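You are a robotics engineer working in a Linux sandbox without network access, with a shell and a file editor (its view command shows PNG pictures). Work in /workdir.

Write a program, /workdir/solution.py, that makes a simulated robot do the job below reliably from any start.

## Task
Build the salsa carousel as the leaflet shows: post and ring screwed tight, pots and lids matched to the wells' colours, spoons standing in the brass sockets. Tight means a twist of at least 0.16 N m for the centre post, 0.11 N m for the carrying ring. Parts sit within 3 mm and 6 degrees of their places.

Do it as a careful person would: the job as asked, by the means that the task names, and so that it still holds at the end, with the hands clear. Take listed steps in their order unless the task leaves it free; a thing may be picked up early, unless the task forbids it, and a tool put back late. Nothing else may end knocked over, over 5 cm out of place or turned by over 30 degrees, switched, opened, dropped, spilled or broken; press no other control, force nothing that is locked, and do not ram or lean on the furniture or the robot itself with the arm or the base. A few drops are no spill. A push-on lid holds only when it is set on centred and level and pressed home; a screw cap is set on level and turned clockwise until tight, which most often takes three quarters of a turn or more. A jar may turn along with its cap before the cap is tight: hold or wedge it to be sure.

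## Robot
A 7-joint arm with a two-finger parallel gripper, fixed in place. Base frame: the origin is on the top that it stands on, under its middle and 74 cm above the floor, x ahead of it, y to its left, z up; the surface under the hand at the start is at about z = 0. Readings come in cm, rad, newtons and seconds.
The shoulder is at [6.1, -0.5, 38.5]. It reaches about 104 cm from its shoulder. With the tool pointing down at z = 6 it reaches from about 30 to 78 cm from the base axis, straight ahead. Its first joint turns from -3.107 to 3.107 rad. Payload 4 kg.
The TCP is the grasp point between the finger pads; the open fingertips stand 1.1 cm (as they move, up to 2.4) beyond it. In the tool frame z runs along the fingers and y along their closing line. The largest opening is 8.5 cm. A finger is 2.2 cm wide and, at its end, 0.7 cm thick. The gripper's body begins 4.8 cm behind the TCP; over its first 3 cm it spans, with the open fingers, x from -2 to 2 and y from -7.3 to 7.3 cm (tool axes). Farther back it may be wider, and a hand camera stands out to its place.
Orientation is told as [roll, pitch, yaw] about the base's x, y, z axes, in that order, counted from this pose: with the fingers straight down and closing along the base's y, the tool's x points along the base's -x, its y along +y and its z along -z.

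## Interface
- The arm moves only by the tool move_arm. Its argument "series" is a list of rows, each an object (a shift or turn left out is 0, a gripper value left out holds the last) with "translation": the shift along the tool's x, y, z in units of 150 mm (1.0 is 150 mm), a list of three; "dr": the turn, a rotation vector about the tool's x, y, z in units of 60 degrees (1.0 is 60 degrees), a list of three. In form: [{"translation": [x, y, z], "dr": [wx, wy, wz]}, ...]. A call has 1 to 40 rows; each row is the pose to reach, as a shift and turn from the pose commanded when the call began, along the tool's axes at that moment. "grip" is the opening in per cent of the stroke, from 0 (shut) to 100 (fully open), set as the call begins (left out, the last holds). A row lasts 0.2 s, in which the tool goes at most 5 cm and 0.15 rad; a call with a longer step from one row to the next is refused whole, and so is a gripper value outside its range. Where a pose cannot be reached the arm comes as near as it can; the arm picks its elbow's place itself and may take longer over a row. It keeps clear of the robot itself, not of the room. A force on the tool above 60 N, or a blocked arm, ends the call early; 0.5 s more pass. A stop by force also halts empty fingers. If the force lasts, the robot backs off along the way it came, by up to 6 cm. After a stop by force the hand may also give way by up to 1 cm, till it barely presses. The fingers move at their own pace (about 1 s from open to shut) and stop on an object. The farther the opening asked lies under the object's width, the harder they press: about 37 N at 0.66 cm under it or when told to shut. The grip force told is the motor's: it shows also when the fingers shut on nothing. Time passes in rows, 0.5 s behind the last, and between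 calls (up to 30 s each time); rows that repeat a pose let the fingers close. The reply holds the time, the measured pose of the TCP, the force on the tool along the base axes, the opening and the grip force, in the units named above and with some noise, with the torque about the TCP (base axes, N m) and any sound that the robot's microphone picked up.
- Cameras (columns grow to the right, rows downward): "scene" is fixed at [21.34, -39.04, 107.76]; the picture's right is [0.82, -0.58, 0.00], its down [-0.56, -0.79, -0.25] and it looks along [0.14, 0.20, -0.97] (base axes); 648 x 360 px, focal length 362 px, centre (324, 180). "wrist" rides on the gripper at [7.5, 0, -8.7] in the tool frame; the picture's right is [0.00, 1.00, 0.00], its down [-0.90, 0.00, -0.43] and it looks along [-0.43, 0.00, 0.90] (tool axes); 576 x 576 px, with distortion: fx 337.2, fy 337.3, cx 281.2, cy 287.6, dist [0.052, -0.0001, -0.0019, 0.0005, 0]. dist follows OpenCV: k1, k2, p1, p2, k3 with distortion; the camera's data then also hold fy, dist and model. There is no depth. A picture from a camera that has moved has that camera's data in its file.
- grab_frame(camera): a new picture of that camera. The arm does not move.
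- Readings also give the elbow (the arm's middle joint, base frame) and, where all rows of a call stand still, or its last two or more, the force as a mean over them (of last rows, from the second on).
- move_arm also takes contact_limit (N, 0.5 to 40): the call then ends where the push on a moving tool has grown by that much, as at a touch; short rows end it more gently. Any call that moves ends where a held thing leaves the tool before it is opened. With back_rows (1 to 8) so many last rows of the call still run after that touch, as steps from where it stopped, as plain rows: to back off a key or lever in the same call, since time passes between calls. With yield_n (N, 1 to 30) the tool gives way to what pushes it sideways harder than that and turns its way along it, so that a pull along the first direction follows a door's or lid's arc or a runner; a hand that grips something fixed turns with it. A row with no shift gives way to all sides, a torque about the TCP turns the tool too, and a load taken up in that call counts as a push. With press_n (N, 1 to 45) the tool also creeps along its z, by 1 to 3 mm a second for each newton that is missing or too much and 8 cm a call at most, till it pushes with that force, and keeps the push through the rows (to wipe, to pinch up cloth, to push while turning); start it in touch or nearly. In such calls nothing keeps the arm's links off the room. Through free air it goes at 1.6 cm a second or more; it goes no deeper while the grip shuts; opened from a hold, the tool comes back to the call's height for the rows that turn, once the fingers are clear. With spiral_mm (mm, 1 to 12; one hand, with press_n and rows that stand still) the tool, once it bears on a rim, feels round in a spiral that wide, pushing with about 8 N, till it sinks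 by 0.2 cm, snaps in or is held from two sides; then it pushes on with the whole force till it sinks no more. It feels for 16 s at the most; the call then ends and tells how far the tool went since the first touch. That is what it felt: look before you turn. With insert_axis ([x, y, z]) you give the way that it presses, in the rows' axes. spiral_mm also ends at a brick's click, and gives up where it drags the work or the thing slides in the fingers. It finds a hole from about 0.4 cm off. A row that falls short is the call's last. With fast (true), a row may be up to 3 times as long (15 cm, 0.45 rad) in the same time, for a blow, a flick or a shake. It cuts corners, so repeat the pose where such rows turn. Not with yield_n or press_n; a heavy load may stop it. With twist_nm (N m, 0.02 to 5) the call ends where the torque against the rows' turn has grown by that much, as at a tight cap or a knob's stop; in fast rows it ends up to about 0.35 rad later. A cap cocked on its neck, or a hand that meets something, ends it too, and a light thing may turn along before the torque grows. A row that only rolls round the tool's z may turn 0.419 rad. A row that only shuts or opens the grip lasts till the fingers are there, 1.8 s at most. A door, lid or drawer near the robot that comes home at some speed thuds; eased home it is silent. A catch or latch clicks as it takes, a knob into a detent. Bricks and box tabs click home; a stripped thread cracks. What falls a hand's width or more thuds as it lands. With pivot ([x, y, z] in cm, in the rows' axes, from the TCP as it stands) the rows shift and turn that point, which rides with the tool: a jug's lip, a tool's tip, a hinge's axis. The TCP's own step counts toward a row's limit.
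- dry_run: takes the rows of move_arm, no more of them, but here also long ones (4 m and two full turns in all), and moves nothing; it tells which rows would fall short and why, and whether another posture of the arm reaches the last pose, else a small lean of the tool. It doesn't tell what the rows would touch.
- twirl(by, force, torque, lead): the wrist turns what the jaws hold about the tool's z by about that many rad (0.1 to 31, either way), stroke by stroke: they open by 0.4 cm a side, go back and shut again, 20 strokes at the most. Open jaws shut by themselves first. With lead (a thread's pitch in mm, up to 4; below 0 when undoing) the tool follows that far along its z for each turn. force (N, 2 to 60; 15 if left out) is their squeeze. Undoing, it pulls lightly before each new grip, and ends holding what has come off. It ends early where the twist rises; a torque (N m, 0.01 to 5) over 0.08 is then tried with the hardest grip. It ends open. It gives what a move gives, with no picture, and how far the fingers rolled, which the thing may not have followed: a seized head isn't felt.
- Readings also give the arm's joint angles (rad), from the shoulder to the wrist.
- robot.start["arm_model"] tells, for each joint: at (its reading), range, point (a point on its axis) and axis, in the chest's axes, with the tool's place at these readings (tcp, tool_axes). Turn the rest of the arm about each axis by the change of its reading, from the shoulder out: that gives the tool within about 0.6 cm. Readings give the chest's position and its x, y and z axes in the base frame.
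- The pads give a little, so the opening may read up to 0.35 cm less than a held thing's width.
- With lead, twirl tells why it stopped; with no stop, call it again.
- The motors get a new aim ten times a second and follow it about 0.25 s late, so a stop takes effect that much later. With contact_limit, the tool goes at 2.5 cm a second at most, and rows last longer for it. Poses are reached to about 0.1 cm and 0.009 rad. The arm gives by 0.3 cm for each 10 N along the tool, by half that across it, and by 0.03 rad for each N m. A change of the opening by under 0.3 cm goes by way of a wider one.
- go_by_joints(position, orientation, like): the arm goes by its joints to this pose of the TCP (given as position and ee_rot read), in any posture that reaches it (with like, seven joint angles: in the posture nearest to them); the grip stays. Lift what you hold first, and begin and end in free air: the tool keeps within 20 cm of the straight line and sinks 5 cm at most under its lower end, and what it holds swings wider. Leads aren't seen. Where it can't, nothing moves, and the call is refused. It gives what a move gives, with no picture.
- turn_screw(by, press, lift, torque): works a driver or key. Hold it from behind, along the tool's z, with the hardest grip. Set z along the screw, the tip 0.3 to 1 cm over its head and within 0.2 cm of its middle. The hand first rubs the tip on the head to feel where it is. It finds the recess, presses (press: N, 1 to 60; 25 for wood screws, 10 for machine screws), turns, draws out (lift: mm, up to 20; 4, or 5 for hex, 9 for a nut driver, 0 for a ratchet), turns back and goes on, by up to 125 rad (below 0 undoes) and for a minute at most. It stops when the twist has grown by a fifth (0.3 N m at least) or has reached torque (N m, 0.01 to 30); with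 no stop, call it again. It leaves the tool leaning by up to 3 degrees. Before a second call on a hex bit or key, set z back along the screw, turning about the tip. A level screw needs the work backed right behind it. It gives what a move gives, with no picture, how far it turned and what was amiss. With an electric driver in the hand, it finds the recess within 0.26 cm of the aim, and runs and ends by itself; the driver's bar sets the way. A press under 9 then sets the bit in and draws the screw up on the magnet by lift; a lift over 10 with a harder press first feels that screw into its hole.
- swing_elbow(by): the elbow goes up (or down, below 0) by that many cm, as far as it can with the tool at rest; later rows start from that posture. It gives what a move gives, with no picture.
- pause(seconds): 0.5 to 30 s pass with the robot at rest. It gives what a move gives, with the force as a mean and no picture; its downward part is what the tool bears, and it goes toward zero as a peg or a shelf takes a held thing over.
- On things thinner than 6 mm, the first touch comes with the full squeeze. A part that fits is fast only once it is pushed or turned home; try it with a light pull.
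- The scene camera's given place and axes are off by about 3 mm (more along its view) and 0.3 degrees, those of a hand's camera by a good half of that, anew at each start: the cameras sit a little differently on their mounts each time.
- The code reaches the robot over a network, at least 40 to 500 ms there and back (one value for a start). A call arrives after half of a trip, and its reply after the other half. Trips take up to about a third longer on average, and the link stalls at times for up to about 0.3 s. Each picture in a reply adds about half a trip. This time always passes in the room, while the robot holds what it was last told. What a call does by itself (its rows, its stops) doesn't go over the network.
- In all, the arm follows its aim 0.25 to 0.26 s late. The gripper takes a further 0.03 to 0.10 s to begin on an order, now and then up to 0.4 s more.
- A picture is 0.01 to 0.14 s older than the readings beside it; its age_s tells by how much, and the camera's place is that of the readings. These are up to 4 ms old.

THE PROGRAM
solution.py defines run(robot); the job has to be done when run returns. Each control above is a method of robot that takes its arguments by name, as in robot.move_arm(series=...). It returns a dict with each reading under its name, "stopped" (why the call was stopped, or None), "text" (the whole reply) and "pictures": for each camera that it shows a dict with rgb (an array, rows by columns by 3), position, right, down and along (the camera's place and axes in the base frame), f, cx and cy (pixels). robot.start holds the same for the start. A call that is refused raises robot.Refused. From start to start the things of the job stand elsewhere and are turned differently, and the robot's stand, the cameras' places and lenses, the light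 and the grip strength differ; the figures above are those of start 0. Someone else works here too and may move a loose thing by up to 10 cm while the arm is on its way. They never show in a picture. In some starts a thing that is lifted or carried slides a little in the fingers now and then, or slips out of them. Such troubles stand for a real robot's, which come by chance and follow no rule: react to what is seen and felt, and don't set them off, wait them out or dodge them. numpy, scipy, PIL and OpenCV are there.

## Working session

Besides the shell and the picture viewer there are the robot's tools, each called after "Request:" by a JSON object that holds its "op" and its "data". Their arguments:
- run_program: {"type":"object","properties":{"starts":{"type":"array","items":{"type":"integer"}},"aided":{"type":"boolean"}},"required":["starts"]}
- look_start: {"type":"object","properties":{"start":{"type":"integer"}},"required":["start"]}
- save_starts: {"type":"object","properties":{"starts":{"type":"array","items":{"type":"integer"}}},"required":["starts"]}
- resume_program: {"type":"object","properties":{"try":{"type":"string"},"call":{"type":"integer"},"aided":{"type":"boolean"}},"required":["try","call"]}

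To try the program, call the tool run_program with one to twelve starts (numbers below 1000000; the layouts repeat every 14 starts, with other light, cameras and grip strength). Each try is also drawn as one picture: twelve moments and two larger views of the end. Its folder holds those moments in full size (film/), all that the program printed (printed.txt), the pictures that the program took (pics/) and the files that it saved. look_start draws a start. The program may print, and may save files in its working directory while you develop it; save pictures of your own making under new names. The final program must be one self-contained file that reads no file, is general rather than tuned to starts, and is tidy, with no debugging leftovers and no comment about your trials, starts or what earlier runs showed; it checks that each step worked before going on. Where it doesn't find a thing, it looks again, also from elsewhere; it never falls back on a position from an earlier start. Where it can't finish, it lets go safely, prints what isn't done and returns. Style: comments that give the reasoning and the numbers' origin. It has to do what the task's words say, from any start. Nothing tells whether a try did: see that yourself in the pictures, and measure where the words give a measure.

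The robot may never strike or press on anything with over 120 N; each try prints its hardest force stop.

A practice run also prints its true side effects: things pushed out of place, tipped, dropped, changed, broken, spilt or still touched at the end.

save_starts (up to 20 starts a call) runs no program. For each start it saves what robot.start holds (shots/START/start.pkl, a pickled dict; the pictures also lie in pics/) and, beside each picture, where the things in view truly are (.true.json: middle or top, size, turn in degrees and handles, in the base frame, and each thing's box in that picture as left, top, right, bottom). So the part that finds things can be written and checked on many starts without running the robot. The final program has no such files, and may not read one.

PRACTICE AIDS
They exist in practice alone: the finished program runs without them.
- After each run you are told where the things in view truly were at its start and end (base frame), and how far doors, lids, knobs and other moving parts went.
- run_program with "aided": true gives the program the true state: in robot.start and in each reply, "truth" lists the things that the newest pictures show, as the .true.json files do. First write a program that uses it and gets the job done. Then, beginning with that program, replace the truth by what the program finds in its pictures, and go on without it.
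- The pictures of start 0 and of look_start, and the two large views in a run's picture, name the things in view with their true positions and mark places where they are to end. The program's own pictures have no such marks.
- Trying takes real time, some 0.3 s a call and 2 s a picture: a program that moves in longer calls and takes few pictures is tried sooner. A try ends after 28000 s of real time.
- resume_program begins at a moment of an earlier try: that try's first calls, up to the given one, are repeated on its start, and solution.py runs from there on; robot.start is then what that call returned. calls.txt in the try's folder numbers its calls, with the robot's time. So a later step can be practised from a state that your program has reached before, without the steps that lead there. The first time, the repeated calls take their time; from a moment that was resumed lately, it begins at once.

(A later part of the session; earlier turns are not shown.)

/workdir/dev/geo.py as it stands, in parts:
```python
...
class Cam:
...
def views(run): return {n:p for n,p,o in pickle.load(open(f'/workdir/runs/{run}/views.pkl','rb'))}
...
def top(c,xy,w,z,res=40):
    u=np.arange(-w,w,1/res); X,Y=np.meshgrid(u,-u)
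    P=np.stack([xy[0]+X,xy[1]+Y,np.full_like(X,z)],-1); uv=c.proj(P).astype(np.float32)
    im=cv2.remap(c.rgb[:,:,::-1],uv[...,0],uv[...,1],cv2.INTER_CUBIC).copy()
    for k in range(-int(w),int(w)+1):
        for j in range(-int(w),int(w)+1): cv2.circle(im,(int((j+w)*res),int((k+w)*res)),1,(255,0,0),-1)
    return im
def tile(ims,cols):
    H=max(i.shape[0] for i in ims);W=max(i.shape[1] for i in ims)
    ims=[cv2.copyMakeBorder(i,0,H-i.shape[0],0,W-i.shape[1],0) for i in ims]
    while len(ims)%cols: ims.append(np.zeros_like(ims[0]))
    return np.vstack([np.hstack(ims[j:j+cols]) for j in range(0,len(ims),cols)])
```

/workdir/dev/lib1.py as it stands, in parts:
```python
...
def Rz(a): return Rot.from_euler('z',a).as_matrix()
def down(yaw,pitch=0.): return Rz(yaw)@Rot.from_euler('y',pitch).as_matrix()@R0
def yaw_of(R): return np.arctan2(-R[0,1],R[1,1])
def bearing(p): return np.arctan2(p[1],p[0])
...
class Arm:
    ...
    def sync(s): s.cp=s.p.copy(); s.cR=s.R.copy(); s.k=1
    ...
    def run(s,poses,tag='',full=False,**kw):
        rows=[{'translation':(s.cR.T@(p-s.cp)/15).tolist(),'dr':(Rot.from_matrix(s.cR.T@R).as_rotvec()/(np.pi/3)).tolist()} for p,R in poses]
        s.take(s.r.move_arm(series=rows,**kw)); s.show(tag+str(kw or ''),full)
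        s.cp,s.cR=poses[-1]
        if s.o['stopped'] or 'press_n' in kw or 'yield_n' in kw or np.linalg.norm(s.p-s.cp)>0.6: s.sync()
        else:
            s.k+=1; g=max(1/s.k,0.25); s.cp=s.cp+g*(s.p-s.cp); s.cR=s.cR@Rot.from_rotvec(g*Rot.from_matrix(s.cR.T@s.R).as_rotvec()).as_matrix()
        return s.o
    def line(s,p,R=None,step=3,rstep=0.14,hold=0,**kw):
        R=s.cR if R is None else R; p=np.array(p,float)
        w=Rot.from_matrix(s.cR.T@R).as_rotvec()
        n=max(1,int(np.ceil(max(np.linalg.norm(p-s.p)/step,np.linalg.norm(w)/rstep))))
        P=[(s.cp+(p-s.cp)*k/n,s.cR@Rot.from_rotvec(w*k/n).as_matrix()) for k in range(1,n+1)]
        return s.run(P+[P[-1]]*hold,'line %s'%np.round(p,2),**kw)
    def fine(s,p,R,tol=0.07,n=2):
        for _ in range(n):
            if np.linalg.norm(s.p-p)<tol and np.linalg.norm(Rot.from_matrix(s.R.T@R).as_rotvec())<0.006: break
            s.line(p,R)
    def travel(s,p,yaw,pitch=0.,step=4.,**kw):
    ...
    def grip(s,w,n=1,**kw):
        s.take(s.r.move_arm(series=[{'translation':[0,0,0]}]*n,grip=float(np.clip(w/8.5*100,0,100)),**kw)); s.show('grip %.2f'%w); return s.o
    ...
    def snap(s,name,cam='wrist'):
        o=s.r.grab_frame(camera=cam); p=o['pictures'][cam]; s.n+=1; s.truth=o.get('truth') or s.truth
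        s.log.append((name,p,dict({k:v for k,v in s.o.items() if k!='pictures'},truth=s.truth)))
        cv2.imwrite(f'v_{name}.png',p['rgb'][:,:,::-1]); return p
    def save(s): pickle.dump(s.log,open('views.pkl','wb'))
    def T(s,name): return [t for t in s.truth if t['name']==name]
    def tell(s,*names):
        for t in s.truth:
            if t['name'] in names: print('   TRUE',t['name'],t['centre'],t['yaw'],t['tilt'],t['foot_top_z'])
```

```bash
cd /workdir; head -24 runs/009_start0/printed.txt | sed 's/ q \[.*//' | cut -c1-260
```

```text
1 travel [36.   -5.9  13.86] 5.52 -> [35.98, -5.78, 13.73] [0.002, -0.005, 2.208] F [-0.2, 0.2, 0.2] T [0.01, 0.03, -0.01] w 4.12 0.0 stop  t 177.0
2 travel [36.   -5.9  13.86] 5.52 -> [36.04, -5.93, 13.87] [0.002, 0.0, -1.316] F [-0.1, -0.7, -1.3] T [0.0, 0.0, -0.03] w 4.12 0.1 stop  t 181.7
3 travel [36.   -5.9  13.86] 5.52 -> [36.04, -5.91, 13.89] [0.004, -0.002, -0.756] F [0.3, -0.8, 0.5] T [0.0, 0.0, -0.01] w 4.12 0.0 stop  t 183.2
4 grip 0.00 -> [36.01, -5.91, 13.89] [0.002, 0.0, -0.758] F [-1.7, -2.0, 1.0] T [-0.06, 0.07, 0.02] w 2.72 36.9 stop  t 184.4 
[('turntabl', -85.0, 2.8), ('centre p', 34.0, 6.7), ('carrying', -74.0, 0.0)]
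5 spin 5.00{'press_n': 5, 'twist_nm': 0.08} -> [36.03, -5.9, 13.79] [0.002, -0.002, 0.522] F [-1.8, 0.4, 7.0] T [0.06, 0.06, 0.04] w 2.72 36.5 stop  t 192.9
[('turntabl', -85.0, 2.8), ('centre p', 107.0, 6.6), ('carrying', -74.0, 0.0)]
6 grip 4.20 -> [36.03, -5.91, 13.79] [0.0, -0.002, 0.524] F [-0.6, 0.3, 0.1] T [-0.03, 0.01, 0.0] w 4.21 0.0 stop  t 194.5 
7 spin -5.00 -> [36.02, -5.85, 13.58] [-0.005, 0.002, -0.759] F [0.3, 0.8, -0.2] T [0.04, -0.05, -0.03] w 4.17 0.1 stop  t 198.6
8 grip 0.00 -> [36.01, -5.87, 13.6] [-0.007, 0.002, -0.761] F [-0.2, -0.1, 0.8] T [0.01, 0.01, 0.0] w 2.79 36.8 stop  t 199.9 
9 spin 5.00{'press_n': 5, 'twist_nm': 0.08} -> [36.03, -5.89, 13.55] [-0.004, -0.002, -2.932] F [-0.1, -0.2, 0.1] T [-0.03, -0.01, -0.13] w 2.79 36.8 stop stopped in row 19: the torque grew by the amount asked; the commanded pose is now the meas t 204.2
[('turntabl', -85.0, 2.8), ('centre p', -18.0, 6.5), ('carrying', -74.0, 0.0)]
10 pause{'seconds': 0.5} -> [36.03, -5.89, 13.55] [-0.004, -0.002, -2.932] F [-0.4, 0.6, 0.7] T [-0.03, 0.0, -0.07] w 2.79 36.9 stop  t 205.4
11 spin 0.04 -> [36.03, -5.89, 13.55] [-0.002, -0.002, -2.971] F [-0.4, -0.1, -0.1] T [0.03, 0.0, 0.13] w 2.79 36.8 stop  t 206.6
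[('turntabl', -85.0, 2.8), ('centre p', -20.0, 6.5), ('carrying', -74.0, 0.0)]
12 pause{'seconds': 0.5} -> [36.03, -5.89, 13.55] [-0.002, -0.002, -2.971] F [-0.3, -0.3, 0.0] T [-0.01, -0.01, 0.12] w 2.79 36.4 stop  t 207.8
13 spin 0.04 -> [36.03, -5.89, 13.55] [0.0, 0.001, -3.007] F [0.5, -1.4, 0.8] T [0.05, 0.01, 0.13] w 2.79 37.5 stop  t 209.0
[('turntabl', -85.0, 2.8), ('centre p', -22.0, 6.5), ('carrying', -74.0, 0.0)]
14 pause{'seconds': 0.5} -> [36.03, -5.89, 13.55] [0.0, 0.001, -3.009] F [-0.7, -0.8, -0.1] T [-0.03, -0.04, 0.11] w 2.79 36.4 stop  t 210.2
15 spin 0.04 -> [36.03, -5.89, 13.55] [-0.002, 0.002, -3.045] F [0.5, 0.2, 0.9] T [0.01, -0.01, 0.18] w 2.79 37.1 stop  t 211.4
[('turntabl', -85.0, 2.8), ('centre p', -24.0, 6.5), ('carrying', -74.0, 0.0)]
16 pause{'seconds': 0.5} -> [36.03, -5.89, 13.55] [-0.002, 0.002, -3.045] F [0.4, 0.2, -0.6] T [-0.01, -0.01, 0.12] w 2.79 36.7 stop  t 212.7
17 spin 0.04 -> [36.02, -5.89, 13.55] [0.0, 0.002, -3.086] F [1.4, -1.3, 0.0] T [0.02, 0.02, 0.18] w 2.79 36.6 stop  t 213.9
[('turntabl', -85.0, 2.8), ('centre p', -27.0, 6.5), ('carrying', -74.0, 0.0)]
```

```bash
cd /workdir/dev; cat > t2.py <<'E'
from geo import *
V={k:Cam(p) for k,p in views('003_start0').items()}
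V.update({k:Cam(p) for k,p in views('006_start0').items()})
ims=[top(V['tt_t'],(24,18),10.5,1.6,40),top(V['t_pre'],(24,18),10.5,3.8,40)]
cv2.imwrite('m1.png',tile(ims,2))
E
python3 t2.py
```

```text
(no output)
```

View /workdir/dev/m1.png

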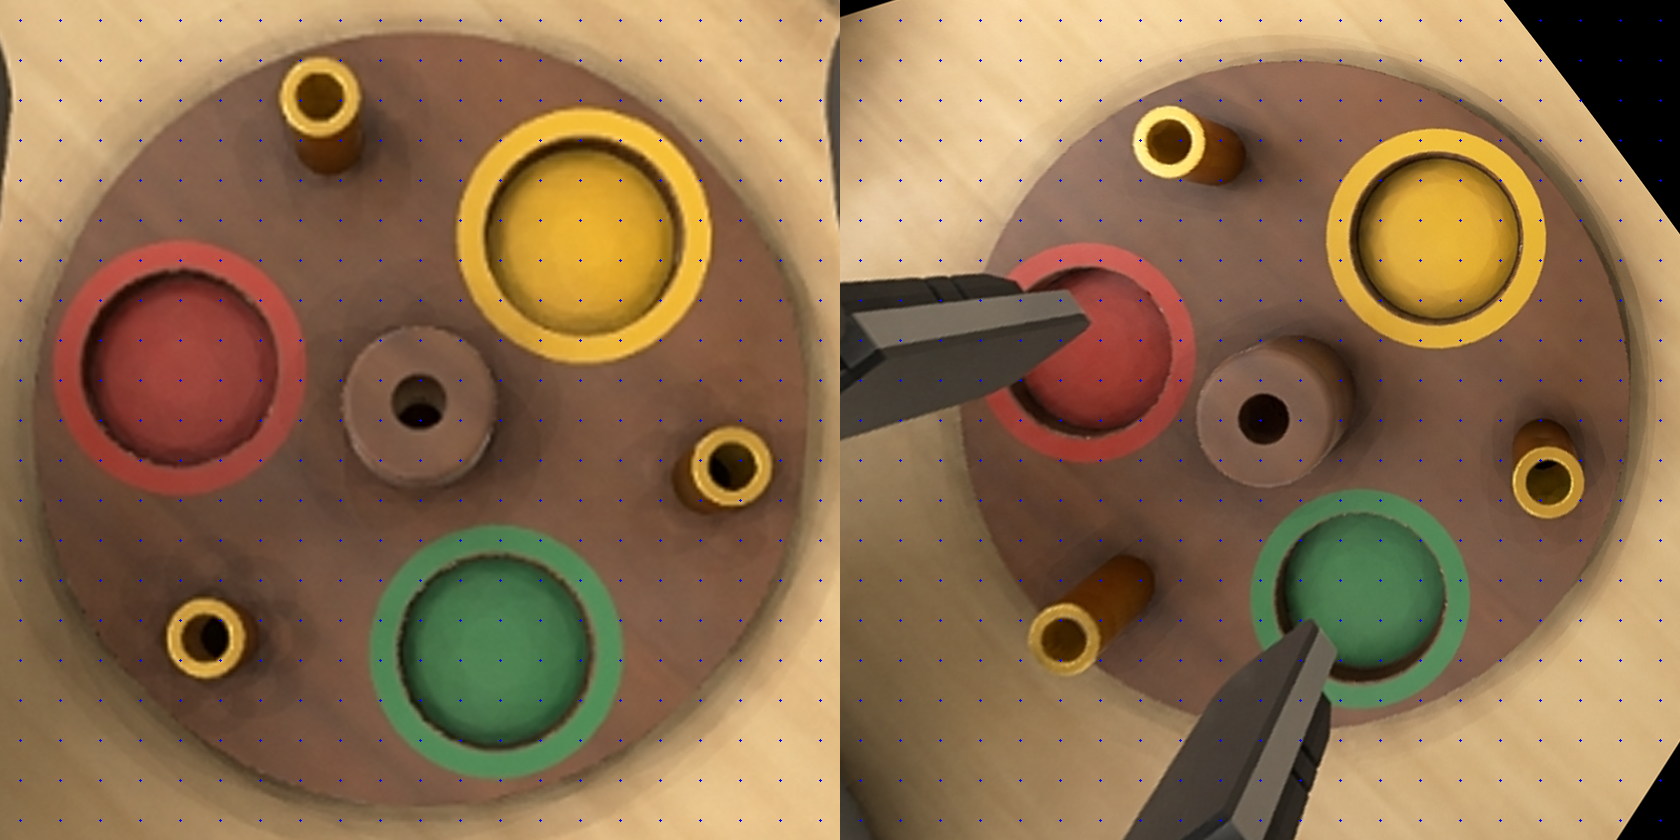

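```bash
cd /workdir; cat dev/lib1.py > solution.py; cat >> solution.py <<'E'
def run(robot):
    a=Arm(robot)
    try: main(a)
    finally: a.save()
def at(c,z): return np.array([c[0],c[1],z])
def yaws(a): return [(t['name'][:8],t['yaw'],t['foot_top_z'][0]) for t in a.truth if t['name'] in ('centre post','carrying ring','turntable','carousel foot')]
def spin(a,F,by,step,hold=0,**kw):
    n=int(np.ceil(abs(by)/step)); P=[(at(F,a.cp[2]),down(yaw_of(a.cR)-by*k/n)) for k in range(1,n+1)]
    return a.run(P+[P[-1]]*hold,'spin %.2f'%by,False,**kw)
def main(a):
    F=np.array([36,-5.9]); C=np.array([52.4,1.5])
    a.grip(4.5); a.line(at(F,24))
    yc=np.radians(-74+180)
    a.travel(at(C,24),yc,grip=50); a.line(at(C,10),down(yc))
    a.line(at(C,4.2),down(yc),contact_limit=6); a.fine(at(C,4.2),down(yc))
    a.grip(0); a.line(at(C,24),down(yc))
    yp=bearing(F)+2*np.pi-0.8
    a.travel(at(F,24),yp); a.line(at(F,21.2),down(yp)); a.fine(at(F,21.2),down(yp))
    a.line(at(F,18.5),down(yp),step=0.3,contact_limit=4); print(yaws(a))
    for k in range(12):
        o=spin(a,F,np.pi*1.5 if k==0 else np.pi,0.13,press_n=4,twist_nm=0.08); print(yaws(a))
        if o['stopped']: break
        a.grip(5.4); spin(a,F,-np.pi,0.4); a.grip(0)
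    for k in range(12):
        o=spin(a,F,0.04,0.04,hold=1); print(yaws(a))
        if abs(o['wrist_torque'][2])>0.22: break
    a.grip(3); print(yaws(a)); a.line(at(F,28)); a.snap('c_done')
    tt=np.radians(a.T('turntable')[0]['yaw']+90)
    pots={0:(46.3,-21.2),1:(39.2,-31.3),2:(49.7,-40.5)}; lids={0:(59.9,-18.5),1:(56.7,-33.5),2:(51.9,-12.6)}
    for kind,src in (('pot',pots),('lid',lids)):
      for k in range(3):
        tt=np.radians(a.T('turntable')[0]['yaw']+90)+k*2*np.pi/3; W=F+6.05*np.array([np.cos(tt),np.sin(tt)])
        S=np.array(src[k]); pit=-0.2; y0=bearing(S)+np.pi; zg=4.6 if kind=='pot' else 4.0
        a.travel(at(S,28),y0,pit,grip=100 if kind=='pot' else 50); a.line(at(S,11),down(y0,pit)); a.snap(f'{kind}{k}_pre')
        a.line(at(S,zg),down(y0,pit),contact_limit=6); a.fine(at(S,zg),down(y0,pit)); a.snap(f'{kind}{k}_open'); a.grip(0)
        a.line(at(S,27),down(y0,pit)); a.snap(f'{kind}{k}_held')
        y1=tt+np.pi; W2=F+9*np.array([np.cos(tt),np.sin(tt)])
        z0=3.6 if kind=='pot' else 8.2
        a.travel(at(W2,27),y1,pit); a.line(at(W2,zg+z0+4),down(y1,pit)); a.line(at(W,zg+z0+2),down(y1,pit)); a.fine(at(W,zg+z0+2),down(y1,pit)); a.snap(f'{kind}{k}_over')
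        a.line(at(W,zg+z0-1),down(y1,pit),step=0.4,contact_limit=5); a.snap(f'{kind}{k}_down')
        a.grip(7.5 if kind=='pot' else 3.5); a.line(a.cp+a.cR[:,2]*-8); a.snap(f'{kind}{k}_done'); a.line(at(a.cp,28))
        a.tell('salsa pot' if kind=='pot' else 'pot lid'); print(yaws(a))
E
```

```text
(no output)
```

Request:
{"op": "resume_program", "data": {"try": "009_start0", "call": 111, "aided": true}}

```text
start 0: the program crashed; ended at 318 s after 33 calls; force stops 0; side effects: none; picture: runs/010_start0/film.png
truly, at the start (base frame, cm): carousel foot middle [36.0, -5.9, 3.9], turned -35.0 degrees; bearing ring middle [42.1, 13.6, 0.5], turned 63.0 degrees; turntable middle [24.0, 18.0, 1.9], turned -42.0 degrees; salsa pot middle [39.2, -31.3, 2.6], turned 49.0 degrees; pot lid middle [56.7, -33.5, 1.7], turned 63.0 degrees; salsa spoon middle [61.5, -8.2, 6.0], turned -19.0 degrees; salsa pot middle [49.7, -40.5, 2.6], turned 15.0 degrees; pot lid middle [51.9, -12.6, 1.7], turned 27.0 degrees; salsa spoon middle [67.1, -10.2, 6.0], turned -19.0 degrees; salsa pot middle [46.3, -21.2, 2.6], turned 41.0 degrees; pot lid middle [59.9, -18.5, 1.7], turned 50.0 degrees; salsa spoon middle [72.8, -12.1, 6.0], turned -19.0 degrees; centre post middle [45.9, 6.9, 4.8], turned 49.0 degrees; carrying ring middle [52.4, 1.5, 2.7], turned -74.0 degrees; spoon block middle [67.1, -10.2, 1.5], turned -19.0 degrees; salsa carousel leaflet middle [55.4, 22.5, 13.3], turned -45.0 degrees
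truly, at the end (base frame, cm): turntable middle [36.0, -5.9, 4.7], turned -85.0 degrees; salsa pot middle [39.2, -31.3, 2.6], turned 49.0 degrees; pot lid middle [56.7, -33.5, 1.7], turned 63.0 degrees; salsa spoon middle [61.5, -8.2, 6.0], turned -19.0 degrees; salsa pot middle [49.7, -40.5, 2.6], turned 15.0 degrees; pot lid middle [51.9, -12.6, 1.7], turned 27.0 degrees; salsa spoon middle [67.1, -10.2, 6.0], turned -19.0 degrees; salsa pot middle [46.3, -21.2, 2.6], turned 41.0 degrees; pot lid middle [59.9, -18.5, 1.7], turned 50.0 degrees; salsa spoon middle [72.8, -12.1, 6.0], turned -19.0 degrees; centre post middle [36.0, -5.9, 11.3], turned -39.0 degrees; carrying ring middle [36.0, -5.9, 17.8], turned -145.0 degrees; salsa carousel leaflet middle [55.4, 22.5, 13.3], turned -45.0 degrees; spoon block middle [67.1, -10.2, 1.5], turned -19.0 degrees
] w 0.6 35.7 stop  t 291.4 
[('turntabl', -85.0, 2.8), ('centre p', -39.0, 6.5), ('carrying', -145.0, 15.2)]
24 grip 5.40 -> [35.89, -5.92, 19.26] [0.0, 0.0, 0.605] F [0.6, 0.6, 0.1] T [-0.03, 0.03, 0.04] w 5.41 0.0 stop  t 293.3 
25 spin -3.14 -> [36.14, -5.8, 19.21] [-0.007, 0.004, -2.526] F [0.7, -0.2, -0.4] T [-0.05, 0.03, 0.0] w 5.41 0.1 stop  t 296.5 
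26 grip 0.00 -> [36.14, -5.84, 19.28] [-0.004, 0.002, -2.529] F [-0.2, -0.8, 2.0] T [-0.05, -0.06, -0.02] w 0.61 35.7 stop  t 298.3 
27 spin 3.14{'press_n': 4, 'twist_nm': 0.08} -> [35.89, -5.96, 19.23] [-0.002, 0.003, 0.605] F [-2.0, -2.3, 3.9] T [-0.08, 0.01, 0.0] w 0.61 35.5 stop  t 304.0 
[('turntabl', -85.0, 2.8), ('centre p', -39.0, 6.5), ('carrying', 35.0, 15.2)]
28 grip 5.40 -> [35.85, -5.96, 19.21] [0.0, 0.003, 0.604] F [0.2, -0.1, -0.3] T [0.02, 0.02, 0.01] w 5.41 0.0 stop  t 305.8 
29 spin -3.14 -> [36.21, -5.8, 19.07] [-0.005, 0.003, -2.531] F [0.9, 0.4, -1.0] T [-0.02, -0.02, 0.02] w 5.41 0.1 stop  t 309.1 
30 grip 0.00 -> [36.23, -5.77, 19.22] [-0.004, 0.003, -2.533] F [0.5, 1.0, 2.2] T [-0.03, -0.05, 0.02] w 0.62 35.8 stop  t 310.8 
31 spin 3.14{'press_n': 4, 'twist_nm': 0.08} -> [35.78, -6.02, 19.16] [-0.002, 0.005, 0.605] F [-3.9, -2.2, 5.6] T [-0.04, 0.23, -0.02] w 0.62 35.4 stop  t 316.4 
[('turntabl', -85.0, 2.8), ('centre p', -39.0, 6.5), ('carrying', -145.0, 15.1)]
32 grip 5.40 -> [35.78, -6.03, 19.16] [0.0, 0.003, 0.605] F [0.2, 0.3, -0.3] T [0.01, 0.02, 0.01] w 5.39 0.0 stop  t 318.3 
Traceback (most recent call last):
  File "solution.py", line 75, in run
    try: main(a)
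         ~~~~^^^
  File "solution.py", line 95, in main
    a.grip(5.4); spin(a,F,-np.pi,0.4); a.grip(0)
                 ~~~~^^^^^^^^^^^^^^^^
  File "solution.py", line 81, in spin
    return a.run(P+[P[-1]]*hold,'spin %.2f'%by,False,**kw)
           ~~~~~^^^^^^^^^^^^^^^^^^^^^^^^^^^^^^^^^^^^^^^^^^
  File "solution.py", line 27, in run
    s.take(s.r.move_arm(series=rows,**kw)); s.show(tag+str(kw or ''),full)
           ~~~~~~~~~~~~^^^^^^^^^^^^^^^^^^
Refused: row 1 steps farther than a row can; nothing moved
```

```bash
cd /workdir; grep -E "spin [0-9]|^\[|contact|TRUE|\||grip 0" runs/010_start0/printed.txt | sed 's/ q \[.*//; s/stopped in row/@/; s/: the force on the tool.*got//; s/: the torque grew.*//;s/: the force on.*//' | cut -c1-175
```

```text
5 line [52.4  1.5  4.2]{'contact_limit': 6} -> [52.33, 1.37, 4.19] [-0.002, 0.002, 1.846] F [-0.6, -0.2, 0.6] T [0.0, 0.02, -0.02] w 4.32 0.1 stop  t 242.6 
7 grip 0.00 -> [52.39, 1.46, 4.22] [-0.002, 0.002, 1.846] F [-0.3, 0.4, 0.0] T [0.01, 0.04, -0.01] w 0.63 35.1 stop  t 245.3 
14 line [36.  -5.9 18.5]{'contact_limit': 4} -> [36.0, -5.88, 19.64] [-0.002, 0.002, -0.965] F [-0.4, 0.2, -0.2] T [0.02, -0.03, -0.03] w 0.63 35.3 stop @ 7
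[('turntabl', -85.0, 2.8), ('centre p', -39.0, 6.5), ('carrying', 125.0, 15.4)]
15 spin 4.71{'press_n': 4, 'twist_nm': 0.08} -> [36.0, -5.92, 19.59] [0.002, 0.002, 0.609] F [-2.8, 2.3, 3.4] T [0.0, 0.05, 0.02] w 0.63 35.6 stop  t 266.7 
[('turntabl', -85.0, 2.8), ('centre p', -39.0, 6.5), ('carrying', -145.0, 15.3)]
18 grip 0.00 -> [36.02, -5.91, 19.42] [-0.003, 0.005, -2.531] F [-1.2, 2.9, 0.6] T [0.07, -0.01, -0.01] w 0.59 35.8 stop  t 273.1 
19 spin 3.14{'press_n': 4, 'twist_nm': 0.08} -> [36.0, -5.89, 19.37] [-0.002, 0.003, 0.606] F [-0.1, 1.2, 3.0] T [0.03, 0.02, 0.0] w 0.59 35.6 stop  t 278.8 
[('turntabl', -85.0, 2.8), ('centre p', -39.0, 6.5), ('carrying', 35.0, 15.3)]
22 grip 0.00 -> [36.07, -5.87, 19.33] [0.002, 0.002, -2.534] F [-0.6, 0.0, 4.1] T [0.09, 0.05, -0.03] w 0.6 36.0 stop  t 285.7 
23 spin 3.14{'press_n': 4, 'twist_nm': 0.08} -> [35.92, -5.93, 19.28] [-0.002, 0.0, 0.607] F [-0.3, -1.0, 4.0] T [-0.12, 0.1, 0.03] w 0.6 35.7 stop  t 291.4 
[('turntabl', -85.0, 2.8), ('centre p', -39.0, 6.5), ('carrying', -145.0, 15.2)]
26 grip 0.00 -> [36.14, -5.84, 19.28] [-0.004, 0.002, -2.529] F [-0.2, -0.8, 2.0] T [-0.05, -0.06, -0.02] w 0.61 35.7 stop  t 298.3 
27 spin 3.14{'press_n': 4, 'twist_nm': 0.08} -> [35.89, -5.96, 19.23] [-0.002, 0.003, 0.605] F [-2.0, -2.3, 3.9] T [-0.08, 0.01, 0.0] w 0.61 35.5 stop  t 304.0 
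[('turntabl', -85.0, 2.8), ('centre p', -39.0, 6.5), ('carrying', 35.0, 15.2)]
30 grip 0.00 -> [36.23, -5.77, 19.22] [-0.004, 0.003, -2.533] F [0.5, 1.0, 2.2] T [-0.03, -0.05, 0.02] w 0.62 35.8 stop  t 310.8 
31 spin 3.14{'press_n': 4, 'twist_nm': 0.08} -> [35.78, -6.02, 19.16] [-0.002, 0.005, 0.605] F [-3.9, -2.2, 5.6] T [-0.04, 0.23, -0.02] w 0.62 35.4 stop  t 316.4 
[('turntabl', -85.0, 2.8), ('centre p', -39.0, 6.5), ('carrying', -145.0, 15.1)]
```

```bash
cd /workdir; python3 - <<'E'
s=open('dev/lib1.py').read()
s=s.replace("""        s.cp,s.cR=poses[-1]
        if s.o['stopped'] or 'press_n' in kw or 'yield_n' in kw or np.linalg.norm(s.p-s.cp)>0.6: s.sync()
        else:""","""        p0=s.cp; s.cp,s.cR=poses[-1]; st=s.o['stopped'] or ''
        if "row's line" in st:
            d=s.cp-p0; s.cp=p0+d*((s.p-p0)@d)/(d@d)
        elif st or np.linalg.norm(s.p-s.cp)>0.8: s.sync()
        elif 'press_n' in kw:
            ax=s.cR[:,2]; s.cp=s.cp+ax*((s.p-s.cp)@ax)
        elif not getattr(s,'bound',False):""")
open('dev/lib1.py','w').write(s)
t=open('solution.py').read(); t=t[t.index('def run(robot)'):]
t=t[:t.index('    a.grip(4.5); a.line(at(F,24))')]+"""    a.line(at(F,19.15),down(yaw_of(a.R)));a.line(at(F,19.15)); a.bound=True
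    for k in range(12):
        a.grip(5.4); a.run([(a.cp,a.cR@Rz(-np.pi*j/8)) for j in range(1,9)],'back'); a.grip(0)
        o=spin(a,F,np.pi,0.13,press_n=4,twist_nm=0.08); print(yaws(a))
        if o['stopped']: break
"""+t[t.index("    for k in range(12):\n        o=spin(a,F,0.04"):]
t=t.replace("a.grip(3); print","a.grip(3); a.bound=False; print")
open('dev/exp2.py','w').write(t)
E
cat dev/lib1.py dev/exp2.py > solution.py
cat > dev/pp.sh <<'E'
#!/bin/bash
grep -E "${2:-.}" /workdir/runs/$1/printed.txt | sed 's/ q \[.*//; s/stopped in row/@/; s/: the force on the tool.*got//; s/: the torque grew.*//;s/: the force on.*//' | cut -c1-${3:-175}
E
chmod +x dev/pp.sh
```

```text
(no output)
```

Request:
{"op": "resume_program", "data": {"try": "010_start0", "call": 143, "aided": true}}

```text
start 0: the program ran to its end; ended at 538 s after 149 calls; force stops 0; side effects: none; picture: runs/011_start0/film.png
truly, at the start (base frame, cm): carousel foot middle [36.0, -5.9, 3.9], turned -35.0 degrees; bearing ring middle [42.1, 13.6, 0.5], turned 63.0 degrees; turntable middle [24.0, 18.0, 1.9], turned -42.0 degrees; salsa pot middle [39.2, -31.3, 2.6], turned 49.0 degrees; pot lid middle [56.7, -33.5, 1.7], turned 63.0 degrees; salsa spoon middle [61.5, -8.2, 6.0], turned -19.0 degrees; salsa pot middle [49.7, -40.5, 2.6], turned 15.0 degrees; pot lid middle [51.9, -12.6, 1.7], turned 27.0 degrees; salsa spoon middle [67.1, -10.2, 6.0], turned -19.0 degrees; salsa pot middle [46.3, -21.2, 2.6], turned 41.0 degrees; pot lid middle [59.9, -18.5, 1.7], turned 50.0 degrees; salsa spoon middle [72.8, -12.1, 6.0], turned -19.0 degrees; centre post middle [45.9, 6.9, 4.8], turned 49.0 degrees; carrying ring middle [52.4, 1.5, 2.7], turned -74.0 degrees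; spoon block middle [67.1, -10.2, 1.5], turned -19.0 degrees; salsa carousel leaflet middle [55.4, 22.5, 13.3], turned -45.0 degrees
truly, at the end (base frame, cm): turntable middle [36.1, -5.9, 4.7], turned -85.0 degrees; salsa pot middle [32.5, -0.9, 6.3], turned -148.0 degrees; pot lid middle [32.6, -0.9, 9.9], turned -135.0 degrees; salsa spoon middle [61.5, -8.2, 6.0], turned -19.0 degrees; salsa pot middle [33.5, -11.4, 6.2], turned -61.0 degrees; pot lid middle [33.5, -11.4, 9.9], turned -73.0 degrees; salsa spoon middle [67.1, -10.2, 6.0], turned -19.0 degrees; salsa pot middle [42.2, -5.3, 6.2], turned 70.0 degrees; pot lid middle [42.1, -5.3, 9.9], turned 73.0 degrees; salsa spoon middle [72.8, -12.1, 6.0], turned -19.0 degrees; centre post middle [36.0, -5.9, 11.3], turned -39.0 degrees; carrying ring middle [36.0, -5.9, 17.7], turned 125.0 degrees; spoon block middle [67.1, -10.2, 1.5], turned -19.0 degrees
2 0.0 stop  t 510.1 
   TRUE pot lid [32.6, -0.9, 9.9] -135.0 1 [8.2, 11.7]
   TRUE pot lid [51.9, -12.6, 1.7] 27.0 0 [0.0, 3.4]
   TRUE pot lid [42.1, -5.3, 9.9] 72.0 0 [8.2, 11.6]
[('turntabl', -85.0, 2.8), ('centre p', -39.0, 6.5), ('carrying', 125.0, 15.0)]
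132 travel [ 51.9 -12.6  28. ] 2.90{'grip': 50} -> [51.77, -12.54, 27.91] [0.005, -0.202, 2.899] F [0.4, 0.0, 0.0] T [0.01, -0.09, 0.0] w 4.29 0.0 stop  t 514.4 q [-0.778, 0.906, -1.082, 1.351, 0.693, 1.518, -0.536]
133 line [ 51.9 -12.6  11. ] -> [51.92, -12.63, 10.81] [0.005, -0.203, 2.903] F [0.6, 0.0, -0.1] T [-0.04, 0.02, 0.02] w 4.32 0.1 stop  t 516.3 
135 line [ 51.9 -12.6   4. ]{'contact_limit': 6} -> [51.92, -12.59, 4.0] [0.005, -0.201, 2.901] F [0.0, -0.5, 0.2] T [0.0, -0.01, 0.03] w 4.27 0.1 stop  t 520.0 
137 grip 0.00 -> [51.91, -12.6, 4.05] [0.005, -0.199, 2.901] F [-0.1, -0.8, 1.1] T [0.02, 0.01, 0.01] w 1.74 37.2 stop  t 521.6 
138 line [ 51.9 -12.6  27. ] -> [51.78, -12.73, 27.1] [0.003, -0.201, 2.901] F [0.0, -0.3, -1.1] T [-0.03, 0.01, -0.04] w 1.74 37.5 stop  t 524.6 
140 travel [ 32.2  -14.06  27.  ] 7.42 -> [32.13, -14.16, 26.94] [-0.002, -0.204, 1.138] F [0.4, -0.5, -0.9] T [-0.02, -0.04, 0.01] w 1.74 37.3 stop  t 528.3 q [-1.461, 0.349, -0.946, 2.135, 0.108, 0.82, -1.538]
141 line [ 32.2  -14.06  16.2 ] -> [32.17, -14.06, 16.14] [-0.002, -0.199, 1.131] F [-0.1, 0.3, -0.6] T [0.0, -0.04, 0.0] w 1.74 37.0 stop  t 529.9 
142 line [ 33.44 -11.38  14.2 ] -> [33.43, -11.45, 14.19] [-0.002, -0.197, 1.132] F [0.4, -0.3, -0.8] T [0.03, 0.03, 0.01] w 1.74 37.0 stop  t 530.9 
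144 line [ 33.44 -11.38  11.2 ]{'contact_limit': 5} -> [33.51, -11.4, 12.31] [-0.004, -0.197, 1.132] F [1.1, -0.2, 0.2] T [-0.05, -0.05, -0.01] w 1.74 36.7 stop stopped in row 7: the force on the tool changed by as much as was asked; the commanded pos t 533.3 
146 grip 3.50 -> [33.5, -11.4, 12.3] [-0.004, -0.199, 1.131] F [-0.3, 0.5, 0.5] T [0.0, 0.02, -0.01] w 3.47 0.1 stop  t 534.8 
147 line [ 32.77 -12.83  20.15] -> [32.79, -12.82, 20.17] [-0.005, -0.197, 1.133] F [0.8, -0.3, 0.4] T [0.01, 0.03, -0.02] w 3.53 0.0 stop  t 536.0 
149 line [ 32.78 -12.83  28.  ] -> [32.84, -12.82, 28.16] [-0.005, -0.197, 1.133] F [-0.1, 0.1, 0.6] T [0.01, 0.0, -0.02] w 3.48 0.1 stop  t 537.5 
   TRUE pot lid [32.6, -0.9, 9.9] -135.0 1 [8.2, 11.7]
   TRUE pot lid [33.5, -11.4, 9.9] -73.0 1 [8.2, 11.7]
   TRUE pot lid [42.1, -5.3, 9.9] 73.0 0 [8.2, 11.6]
[('turntabl', -85.0, 2.8), ('centre p', -39.0, 6.5), ('carrying', 125.0, 15.0)]
```

```bash
cd /workdir; dev/pp.sh 011_start0 "spin [0-9]|^\[|contact|TRUE|\|"
```

```text
6 spin 3.14{'press_n': 4, 'twist_nm': 0.08} -> [35.91, -5.92, 19.11] [-0.002, 0.003, 0.606] F [-2.3, -3.4, 4.0] T [-0.15, 0.16, 0.01] w 0.6 36.0 stop  t 330.8 
[('turntabl', -85.0, 2.8), ('centre p', -39.0, 6.5), ('carrying', 35.0, 15.1)]
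10 spin 3.14{'press_n': 4, 'twist_nm': 0.08} -> [35.93, -5.94, 19.08] [0.0, 0.001, 0.609] F [-1.8, -3.2, 3.9] T [-0.14, 0.11, 0.04] w 0.6 35.7 stop  t 343.3 
[('turntabl', -85.0, 2.8), ('centre p', -39.0, 6.5), ('carrying', -145.0, 15.0)]
14 spin 3.14{'press_n': 4, 'twist_nm': 0.08} -> [36.07, -5.93, 19.05] [0.0, 0.004, 2.459] F [-0.3, -0.1, 0.3] T [0.03, 0.01, -0.11] w 0.6 35.2 stop @ 12
[('turntabl', -85.0, 2.8), ('centre p', -39.0, 6.5), ('carrying', 141.0, 15.0)]
15 spin 0.04 -> [36.06, -5.92, 19.05] [0.0, 0.005, 2.43] F [2.1, -1.9, -0.2] T [0.04, 0.03, 0.13] w 0.6 35.6 stop  t 354.3 
[('turntabl', -85.0, 2.8), ('centre p', -39.0, 6.5), ('carrying', 139.0, 15.0)]
16 spin 0.04 -> [36.06, -5.93, 19.05] [0.0, 0.005, 2.391] F [2.0, -1.0, 0.0] T [0.06, 0.02, 0.15] w 0.6 35.7 stop  t 355.4 
[('turntabl', -85.0, 2.8), ('centre p', -39.0, 6.5), ('carrying', 137.0, 15.0)]
17 spin 0.04 -> [36.07, -5.92, 19.05] [0.002, 0.005, 2.353] F [0.2, -3.2, -0.8] T [0.01, -0.04, 0.15] w 0.6 35.6 stop  t 356.4 
[('turntabl', -85.0, 2.8), ('centre p', -39.0, 6.5), ('carrying', 135.0, 15.0)]
18 spin 0.04 -> [36.06, -5.92, 19.05] [0.0, 0.007, 2.314] F [2.6, -2.3, 1.0] T [0.01, 0.0, 0.14] w 0.6 35.5 stop  t 357.6 
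[('turntabl', -85.0, 2.8), ('centre p', -39.0, 6.5), ('carrying', 133.0, 15.0)]
19 spin 0.04 -> [36.05, -5.93, 19.05] [0.0, 0.005, 2.274] F [2.2, -1.7, 0.8] T [-0.04, -0.07, 0.19] w 0.6 35.5 stop  t 358.7 
[('turntabl', -85.0, 2.8), ('centre p', -39.0, 6.5), ('carrying', 131.0, 15.0)]
20 spin 0.04 -> [36.06, -5.92, 19.04] [0.002, 0.005, 2.236] F [0.8, -4.0, 0.0] T [0.02, -0.05, 0.15] w 0.6 36.1 stop  t 359.7 
[('turntabl', -85.0, 2.8), ('centre p', -39.0, 6.5), ('carrying', 128.0, 15.0)]
21 spin 0.04 -> [36.06, -5.93, 19.04] [0.002, 0.005, 2.192] F [0.8, -0.7, 0.0] T [0.05, 0.0, 0.18] w 0.6 35.7 stop  t 360.8 
[('turntabl', -85.0, 2.8), ('centre p', -39.0, 6.5), ('carrying', 126.0, 15.0)]
22 spin 0.04 -> [36.06, -5.93, 19.04] [0.002, 0.005, 2.162] F [0.0, -1.1, -0.5] T [0.03, 0.04, 0.4] w 0.66 36.5 stop  t 361.9 
[('turntabl', -85.0, 2.8), ('centre p', -39.0, 6.5), ('carrying', 125.0, 15.0)]
[('turntabl', -85.0, 2.8), ('centre p', -39.0, 6.5), ('carrying', 125.0, 15.0)]
29 line [ 46.3 -21.2   4.6]{'contact_limit': 6} -> [46.34, -21.32, 4.54] [0.0, -0.197, 2.716] F [-0.2, -0.5, 0.2] T [0.0, 0.0, 0.01] w 8.45 0.1 stop  t 372.7 
40 line [42.03 -5.37  7.2 ]{'contact_limit': 5} -> [42.13, -5.33, 8.27] [-0.004, -0.201, -3.054] F [0.2, 0.0, 0.6] T [0.04, 0.0, 0.01] w 5.99 36.6 stop @ 8
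   TRUE salsa pot [39.2, -31.3, 2.6] 49.0 0 [0.0, 5.2]
   TRUE salsa pot [49.7, -40.5, 2.6] 15.0 0 [0.0, 5.2]
   TRUE salsa pot [42.1, -5.3, 6.2] 70.0 0 [3.6, 8.8]
[('turntabl', -85.0, 2.8), ('centre p', -39.0, 6.5), ('carrying', 125.0, 15.0)]
49 line [ 39.2 -31.3   4.6]{'contact_limit': 6} -> [39.12, -31.38, 4.42] [0.002, -0.201, 2.468] F [-0.8, -0.1, 0.6] T [0.03, 0.02, -0.01] w 8.51 0.1 stop  t 398.5 
      | out of reach, approached as far as the arm can: row 5 (row 5: joint 4 at its end (1 is at the shoulder); short by 2.0 cm and 0.0 rad)
63 line [32.53 -0.94  7.2 ]{'contact_limit': 5} -> [32.58, -0.94, 8.24] [0.002, -0.197, -0.958] F [-0.7, 1.2, 0.4] T [0.02, -0.03, -0.02] w 6.03 36.2 stop @ 7
   TRUE salsa pot [32.5, -0.9, 6.2] -148.0 1 [3.6, 8.9]
   TRUE salsa pot [49.7, -40.5, 2.6] 15.0 0 [0.0, 5.2]
   TRUE salsa pot [42.1, -5.4, 6.2] 70.0 0 [3.6, 8.8]
[('turntabl', -85.0, 2.8), ('centre p', -39.0, 6.5), ('carrying', 125.0, 15.0)]
73 line [ 49.7 -40.5   4.6]{'contact_limit': 6} -> [49.52, -40.49, 4.65] [-0.001, -0.199, 2.456] F [-0.2, 0.7, 0.7] T [0.01, 0.0, -0.01] w 8.47 0.0 stop  t 433.4 
86 line [ 33.44 -11.38   7.2 ]{'contact_limit': 5} -> [33.52, -11.44, 8.28] [0.004, -0.194, 1.136] F [-1.2, -1.2, -1.0] T [-0.06, 0.02, 0.0] w 5.86 35.6 stop @ 7
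   TRUE salsa pot [32.6, -0.9, 6.3] -148.0 1 [3.6, 8.9]
   TRUE salsa pot [33.5, -11.4, 6.3] -62.0 1 [3.6, 8.9]
   TRUE salsa pot [42.2, -5.3, 6.2] 70.0 0 [3.6, 8.8]
[('turntabl', -85.0, 2.8), ('centre p', -39.0, 6.5), ('carrying', 125.0, 15.0)]
95 line [ 59.9 -18.5   4. ]{'contact_limit': 6} -> [59.87, -18.49, 4.06] [-0.002, -0.202, 2.847] F [0.0, -0.1, -0.4] T [-0.02, 0.02, -0.03] w 4.21 0.0 stop  t 463.3 
106 line [42.03 -5.37 11.2 ]{'contact_limit': 5} -> [42.02, -5.37, 12.27] [0.0, -0.197, -3.054] F [-0.4, 0.0, -0.2] T [0.03, 0.0, 0.0] w 1.76 36.9 stop @ 7
   TRUE pot lid [56.7, -33.5, 1.7] 63.0 0 [0.0, 3.4]
   TRUE pot lid [51.9, -12.6, 1.7] 27.0 0 [0.0, 3.4]
   TRUE pot lid [42.1, -5.4, 9.9] 72.0 0 [8.2, 11.6]
[('turntabl', -85.0, 2.8), ('centre p', -39.0, 6.5), ('carrying', 125.0, 15.0)]
115 line [ 56.7 -33.5   4. ]{'contact_limit': 6} -> [56.7, -33.44, 3.97] [0.0, -0.201, 2.607] F [0.3, 0.1, 0.7] T [0.02, 0.02, -0.05] w 4.32 0.0 stop  t 489.7 
126 line [32.53 -0.94 11.2 ]{'contact_limit': 5} -> [32.62, -0.89, 12.31] [0.001, -0.201, -0.958] F [-0.5, 0.3, 0.9] T [0.03, -0.07, 0.02] w 1.77 36.4 stop @ 7
   TRUE pot lid [32.6, -0.9, 9.9] -135.0 1 [8.2, 11.7]
   TRUE pot lid [51.9, -12.6, 1.7] 27.0 0 [0.0, 3.4]
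   TRUE pot lid [42.1, -5.3, 9.9] 72.0 0 [8.2, 11.6]
[('turntabl', -85.0, 2.8), ('centre p', -39.0, 6.5), ('carrying', 125.0, 15.0)]
135 line [ 51.9 -12.6   4. ]{'contact_limit': 6} -> [51.92, -12.59, 4.0] [0.005, -0.201, 2.901] F [0.0, -0.5, 0.2] T [0.0, -0.01, 0.03] w 4.27 0.1 stop  t 520.0 
144 line [ 33.44 -11.38  11.2 ]{'contact_limit': 5} -> [33.51, -11.4, 12.31] [-0.004, -0.197, 1.132] F [1.1, -0.2, 0.2] T [-0.05, -0.05, -0.01] w 1.74 36.7 stop @ 7
   TRUE pot lid [32.6, -0.9, 9.9] -135.0 1 [8.2, 11.7]
   TRUE pot lid [33.5, -11.4, 9.9] -73.0 1 [8.2, 11.7]
   TRUE pot lid [42.1, -5.3, 9.9] 73.0 0 [8.2, 11.6]
[('turntabl', -85.0, 2.8), ('centre p', -39.0, 6.5), ('carrying', 125.0, 15.0)]
```

```bash
cd /workdir; cat dev/lib1.py > solution.py; cat >> solution.py <<'E'
def run(robot):
    a=Arm(robot)
    try: main(a)
    finally: a.save()
def at(c,z): return np.array([c[0],c[1],z])
def yaws(a): return [(t['name'][:8],t['yaw'],t['foot_top_z'][0]) for t in a.truth if t['name'] in ('centre post','carrying ring','turntable','carousel foot')]
def main(a):
    F=np.array([36,-5.9]); yb=np.radians(-19)
    for k,S in enumerate([(61.5,-8.2),(67.1,-10.2),(72.8,-12.1)]):
        S=np.array(S); y0=yb+np.pi; zg=11.0
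        tt=np.radians(a.T('turntable')[0]['yaw']+150)+k*2*np.pi/3; W=F+7.3*np.array([np.cos(tt),np.sin(tt)])
        a.travel(at(S,22),y0,grip=35); a.line(at(S,17),down(y0)); a.snap(f's{k}_pre')
        a.line(at(S,zg),down(y0),contact_limit=4); a.fine(at(S,zg),down(y0)); a.snap(f's{k}_open'); a.grip(0); a.snap(f's{k}_shut')
        a.line(at(S,zg+4),down(y0),step=0.5); a.line(at(S,24),down(y0)); a.snap(f's{k}_held'); a.tell('salsa spoon','spoon block')
        y1=y0+tt-(yb-np.pi/2); W2=F+13*np.array([np.cos(tt),np.sin(tt)])
        a.travel(at(S,33),y0); a.travel(at(W,33),y1); a.line(at(W,18.2),down(y1),contact_limit=4); a.fine(at(W,18.2),down(y1)); a.snap(f's{k}_over')
        a.line(at(W,13),down(y1),step=0.4,contact_limit=3); a.snap(f's{k}_down'); a.tell('salsa spoon')
        a.grip(2); a.line(at(W,22),contact_limit=3); a.snap(f's{k}_done'); a.line(at(W,28)); a.tell('salsa spoon'); print(yaws(a))
    for k in range(3):
        y=bearing(F)+np.pi+(k-1)*1.6
        a.travel(at(F+4*np.array([-np.cos(y),-np.sin(y)]),28),y); a.snap(f'end{k}')
E
```

```text
(no output)
```

Request:
{"op": "resume_program", "data": {"try": "011_start0", "call": 292, "aided": true}}

```text
start 0: the program ran to its end; ended at 659 s after 79 calls; force stops 0; side effects: none; picture: runs/012_start0/film.png
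truly, at the start (base frame, cm): carousel foot middle [36.0, -5.9, 3.9], turned -35.0 degrees; bearing ring middle [42.1, 13.6, 0.5], turned 63.0 degrees; turntable middle [24.0, 18.0, 1.9], turned -42.0 degrees; salsa pot middle [39.2, -31.3, 2.6], turned 49.0 degrees; pot lid middle [56.7, -33.5, 1.7], turned 63.0 degrees; salsa spoon middle [61.5, -8.2, 6.0], turned -19.0 degrees; salsa pot middle [49.7, -40.5, 2.6], turned 15.0 degrees; pot lid middle [51.9, -12.6, 1.7], turned 27.0 degrees; salsa spoon middle [67.1, -10.2, 6.0], turned -19.0 degrees; salsa pot middle [46.3, -21.2, 2.6], turned 41.0 degrees; pot lid middle [59.9, -18.5, 1.7], turned 50.0 degrees; salsa spoon middle [72.8, -12.1, 6.0], turned -19.0 degrees; centre post middle [45.9, 6.9, 4.8], turned 49.0 degrees; carrying ring middle [52.4, 1.5, 2.7], turned -74.0 degrees; spoon block middle [67.1, -10.2, 1.5], turned -19.0 degrees; salsa carousel leaflet middle [55.4, 22.5, 13.3], turned -45.0 degrees
truly, at the end (base frame, cm): turntable middle [36.0, -5.9, 4.7], turned -85.0 degrees; salsa pot middle [32.5, -0.7, 6.2], turned -147.0 degrees; pot lid middle [32.5, -0.6, 9.9], turned -141.0 degrees; salsa spoon middle [39.2, 0.8, 9.6], turned 148.0 degrees; salsa pot middle [33.4, -11.5, 6.2], turned -63.0 degrees; pot lid middle [33.4, -11.5, 9.9], turned -73.0 degrees; salsa spoon middle [28.7, -6.5, 9.6], turned -85.0 degrees; salsa pot middle [42.3, -5.4, 6.2], turned 70.0 degrees; pot lid middle [42.3, -5.4, 9.9], turned 72.0 degrees; salsa spoon middle [40.2, -12.0, 9.6], turned 34.0 degrees; centre post middle [36.0, -5.9, 11.3], turned -39.0 degrees; carrying ring middle [36.0, -5.9, 17.7], turned 125.0 degrees; salsa carousel leaflet middle [55.4, 22.5, 13.3], turned -45.0 degrees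; spoon block middle [67.0, -10.0, 1.5], turned -19.0 degrees
-0.03, 0.0, -0.01] w 0.75 36.8 stop  t 629.3 q [-0.279, 1.122, -0.789, 0.333, 0.716, 1.775, -0.284]
63 travel [ 40.19 -11.88  33.  ] 10.04 -> [40.1, -11.88, 32.61] [0.003, 0.0, -2.529] F [0.4, -0.1, -0.2] T [-0.01, -0.03, -0.03] w 0.81 36.8 stop  t 632.0 q [-1.258, 0.613, -1.419, 1.864, 0.648, 1.244, 0.25]
64 line [ 40.19 -11.88  18.2 ]{'contact_limit': 4} -> [40.16, -11.94, 18.32] [0.003, 0.002, -2.531] F [0.9, 0.3, 0.4] T [-0.02, 0.01, -0.01] w 0.81 36.5 stop  t 638.7 
65 line [ 40.19 -11.88  18.2 ] -> [40.16, -11.93, 18.29] [0.003, 0.0, -2.531] F [0.5, 0.4, 0.0] T [0.02, -0.02, 0.01] w 0.81 36.7 stop  t 639.5 
66 line [ 40.19 -11.88  18.2 ] -> [40.16, -11.93, 18.19] [0.003, 0.0, -2.531] F [-0.3, -0.4, -0.6] T [0.01, 0.02, -0.04] w 0.81 36.6 stop  t 640.4 
68 line [ 40.19 -11.88  13.  ]{'contact_limit': 3} -> [40.26, -11.83, 16.91] [0.005, 0.003, -2.531] F [1.0, 0.1, 0.1] T [-0.01, -0.06, -0.01] w 0.81 36.6 stop stopped in row 5: the force on the tool changed by as much as was asked; the commanded pos t 642.3 
   TRUE salsa spoon [39.1, 0.9, 9.6] 148.0 1 [4.2, 15.0]
   TRUE salsa spoon [28.6, -6.4, 9.6] -85.0 1 [4.2, 15.0]
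   TRUE salsa spoon [40.1, -11.9, 12.0] 35.0 1 [6.6, 17.4]
70 grip 2.00 -> [40.25, -11.86, 16.93] [0.005, 0.002, -2.531] F [-0.3, 0.3, -0.2] T [-0.02, -0.02, 0.02] w 1.96 0.1 stop  t 643.7 
71 line [ 40.19 -11.88  22.  ]{'contact_limit': 3} -> [40.2, -11.88, 22.05] [0.005, 0.002, -2.533] F [-0.4, 0.0, 0.5] T [-0.01, 0.04, -0.02] w 1.96 0.0 stop  t 646.5 
73 line [ 40.19 -11.88  28.  ] -> [40.09, -11.97, 28.0] [0.0, 0.003, -2.531] F [-0.4, -1.3, 0.7] T [-0.01, 0.04, -0.02] w 1.96 0.0 stop  t 647.8 
   TRUE salsa spoon [39.2, 0.8, 9.6] 148.0 0 [4.2, 15.0]
   TRUE salsa spoon [28.7, -6.5, 9.6] -85.0 0 [4.2, 15.0]
   TRUE salsa spoon [40.2, -12.0, 9.6] 34.0 0 [4.2, 15.0]
[('turntabl', -85.0, 2.8), ('centre p', -39.0, 6.5), ('carrying', 125.0, 15.0)]
74 travel [35.24 -9.83 28.  ] 1.38 -> [35.23, -9.75, 28.01] [-0.002, 0.002, 1.373] F [-0.1, 0.1, 0.2] T [0.02, -0.03, 0.0] w 1.96 0.0 stop  t 651.9 q [-0.956, 0.253, -0.752, 2.107, 0.23, 0.86, -1.698]
76 travel [39.95 -6.55 28.  ] 2.98 -> [40.01, -6.5, 27.98] [0.002, -0.005, 2.981] F [0.8, 0.4, 0.4] T [0.01, 0.0, 0.06] w 1.96 0.1 stop  t 655.2 q [-1.011, 0.506, -1.141, 1.986, 0.55, 1.009, -0.557]
78 travel [36.53 -1.94 28.  ] 4.58 -> [36.58, -2.01, 28.03] [-0.002, 0.003, -1.702] F [-0.7, 0.5, 0.7] T [0.01, -0.01, 0.0] w 1.96 0.0 stop  t 658.5 q [-1.073, 0.757, -1.599, 2.1, 0.819, 1.211, 0.545]
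```

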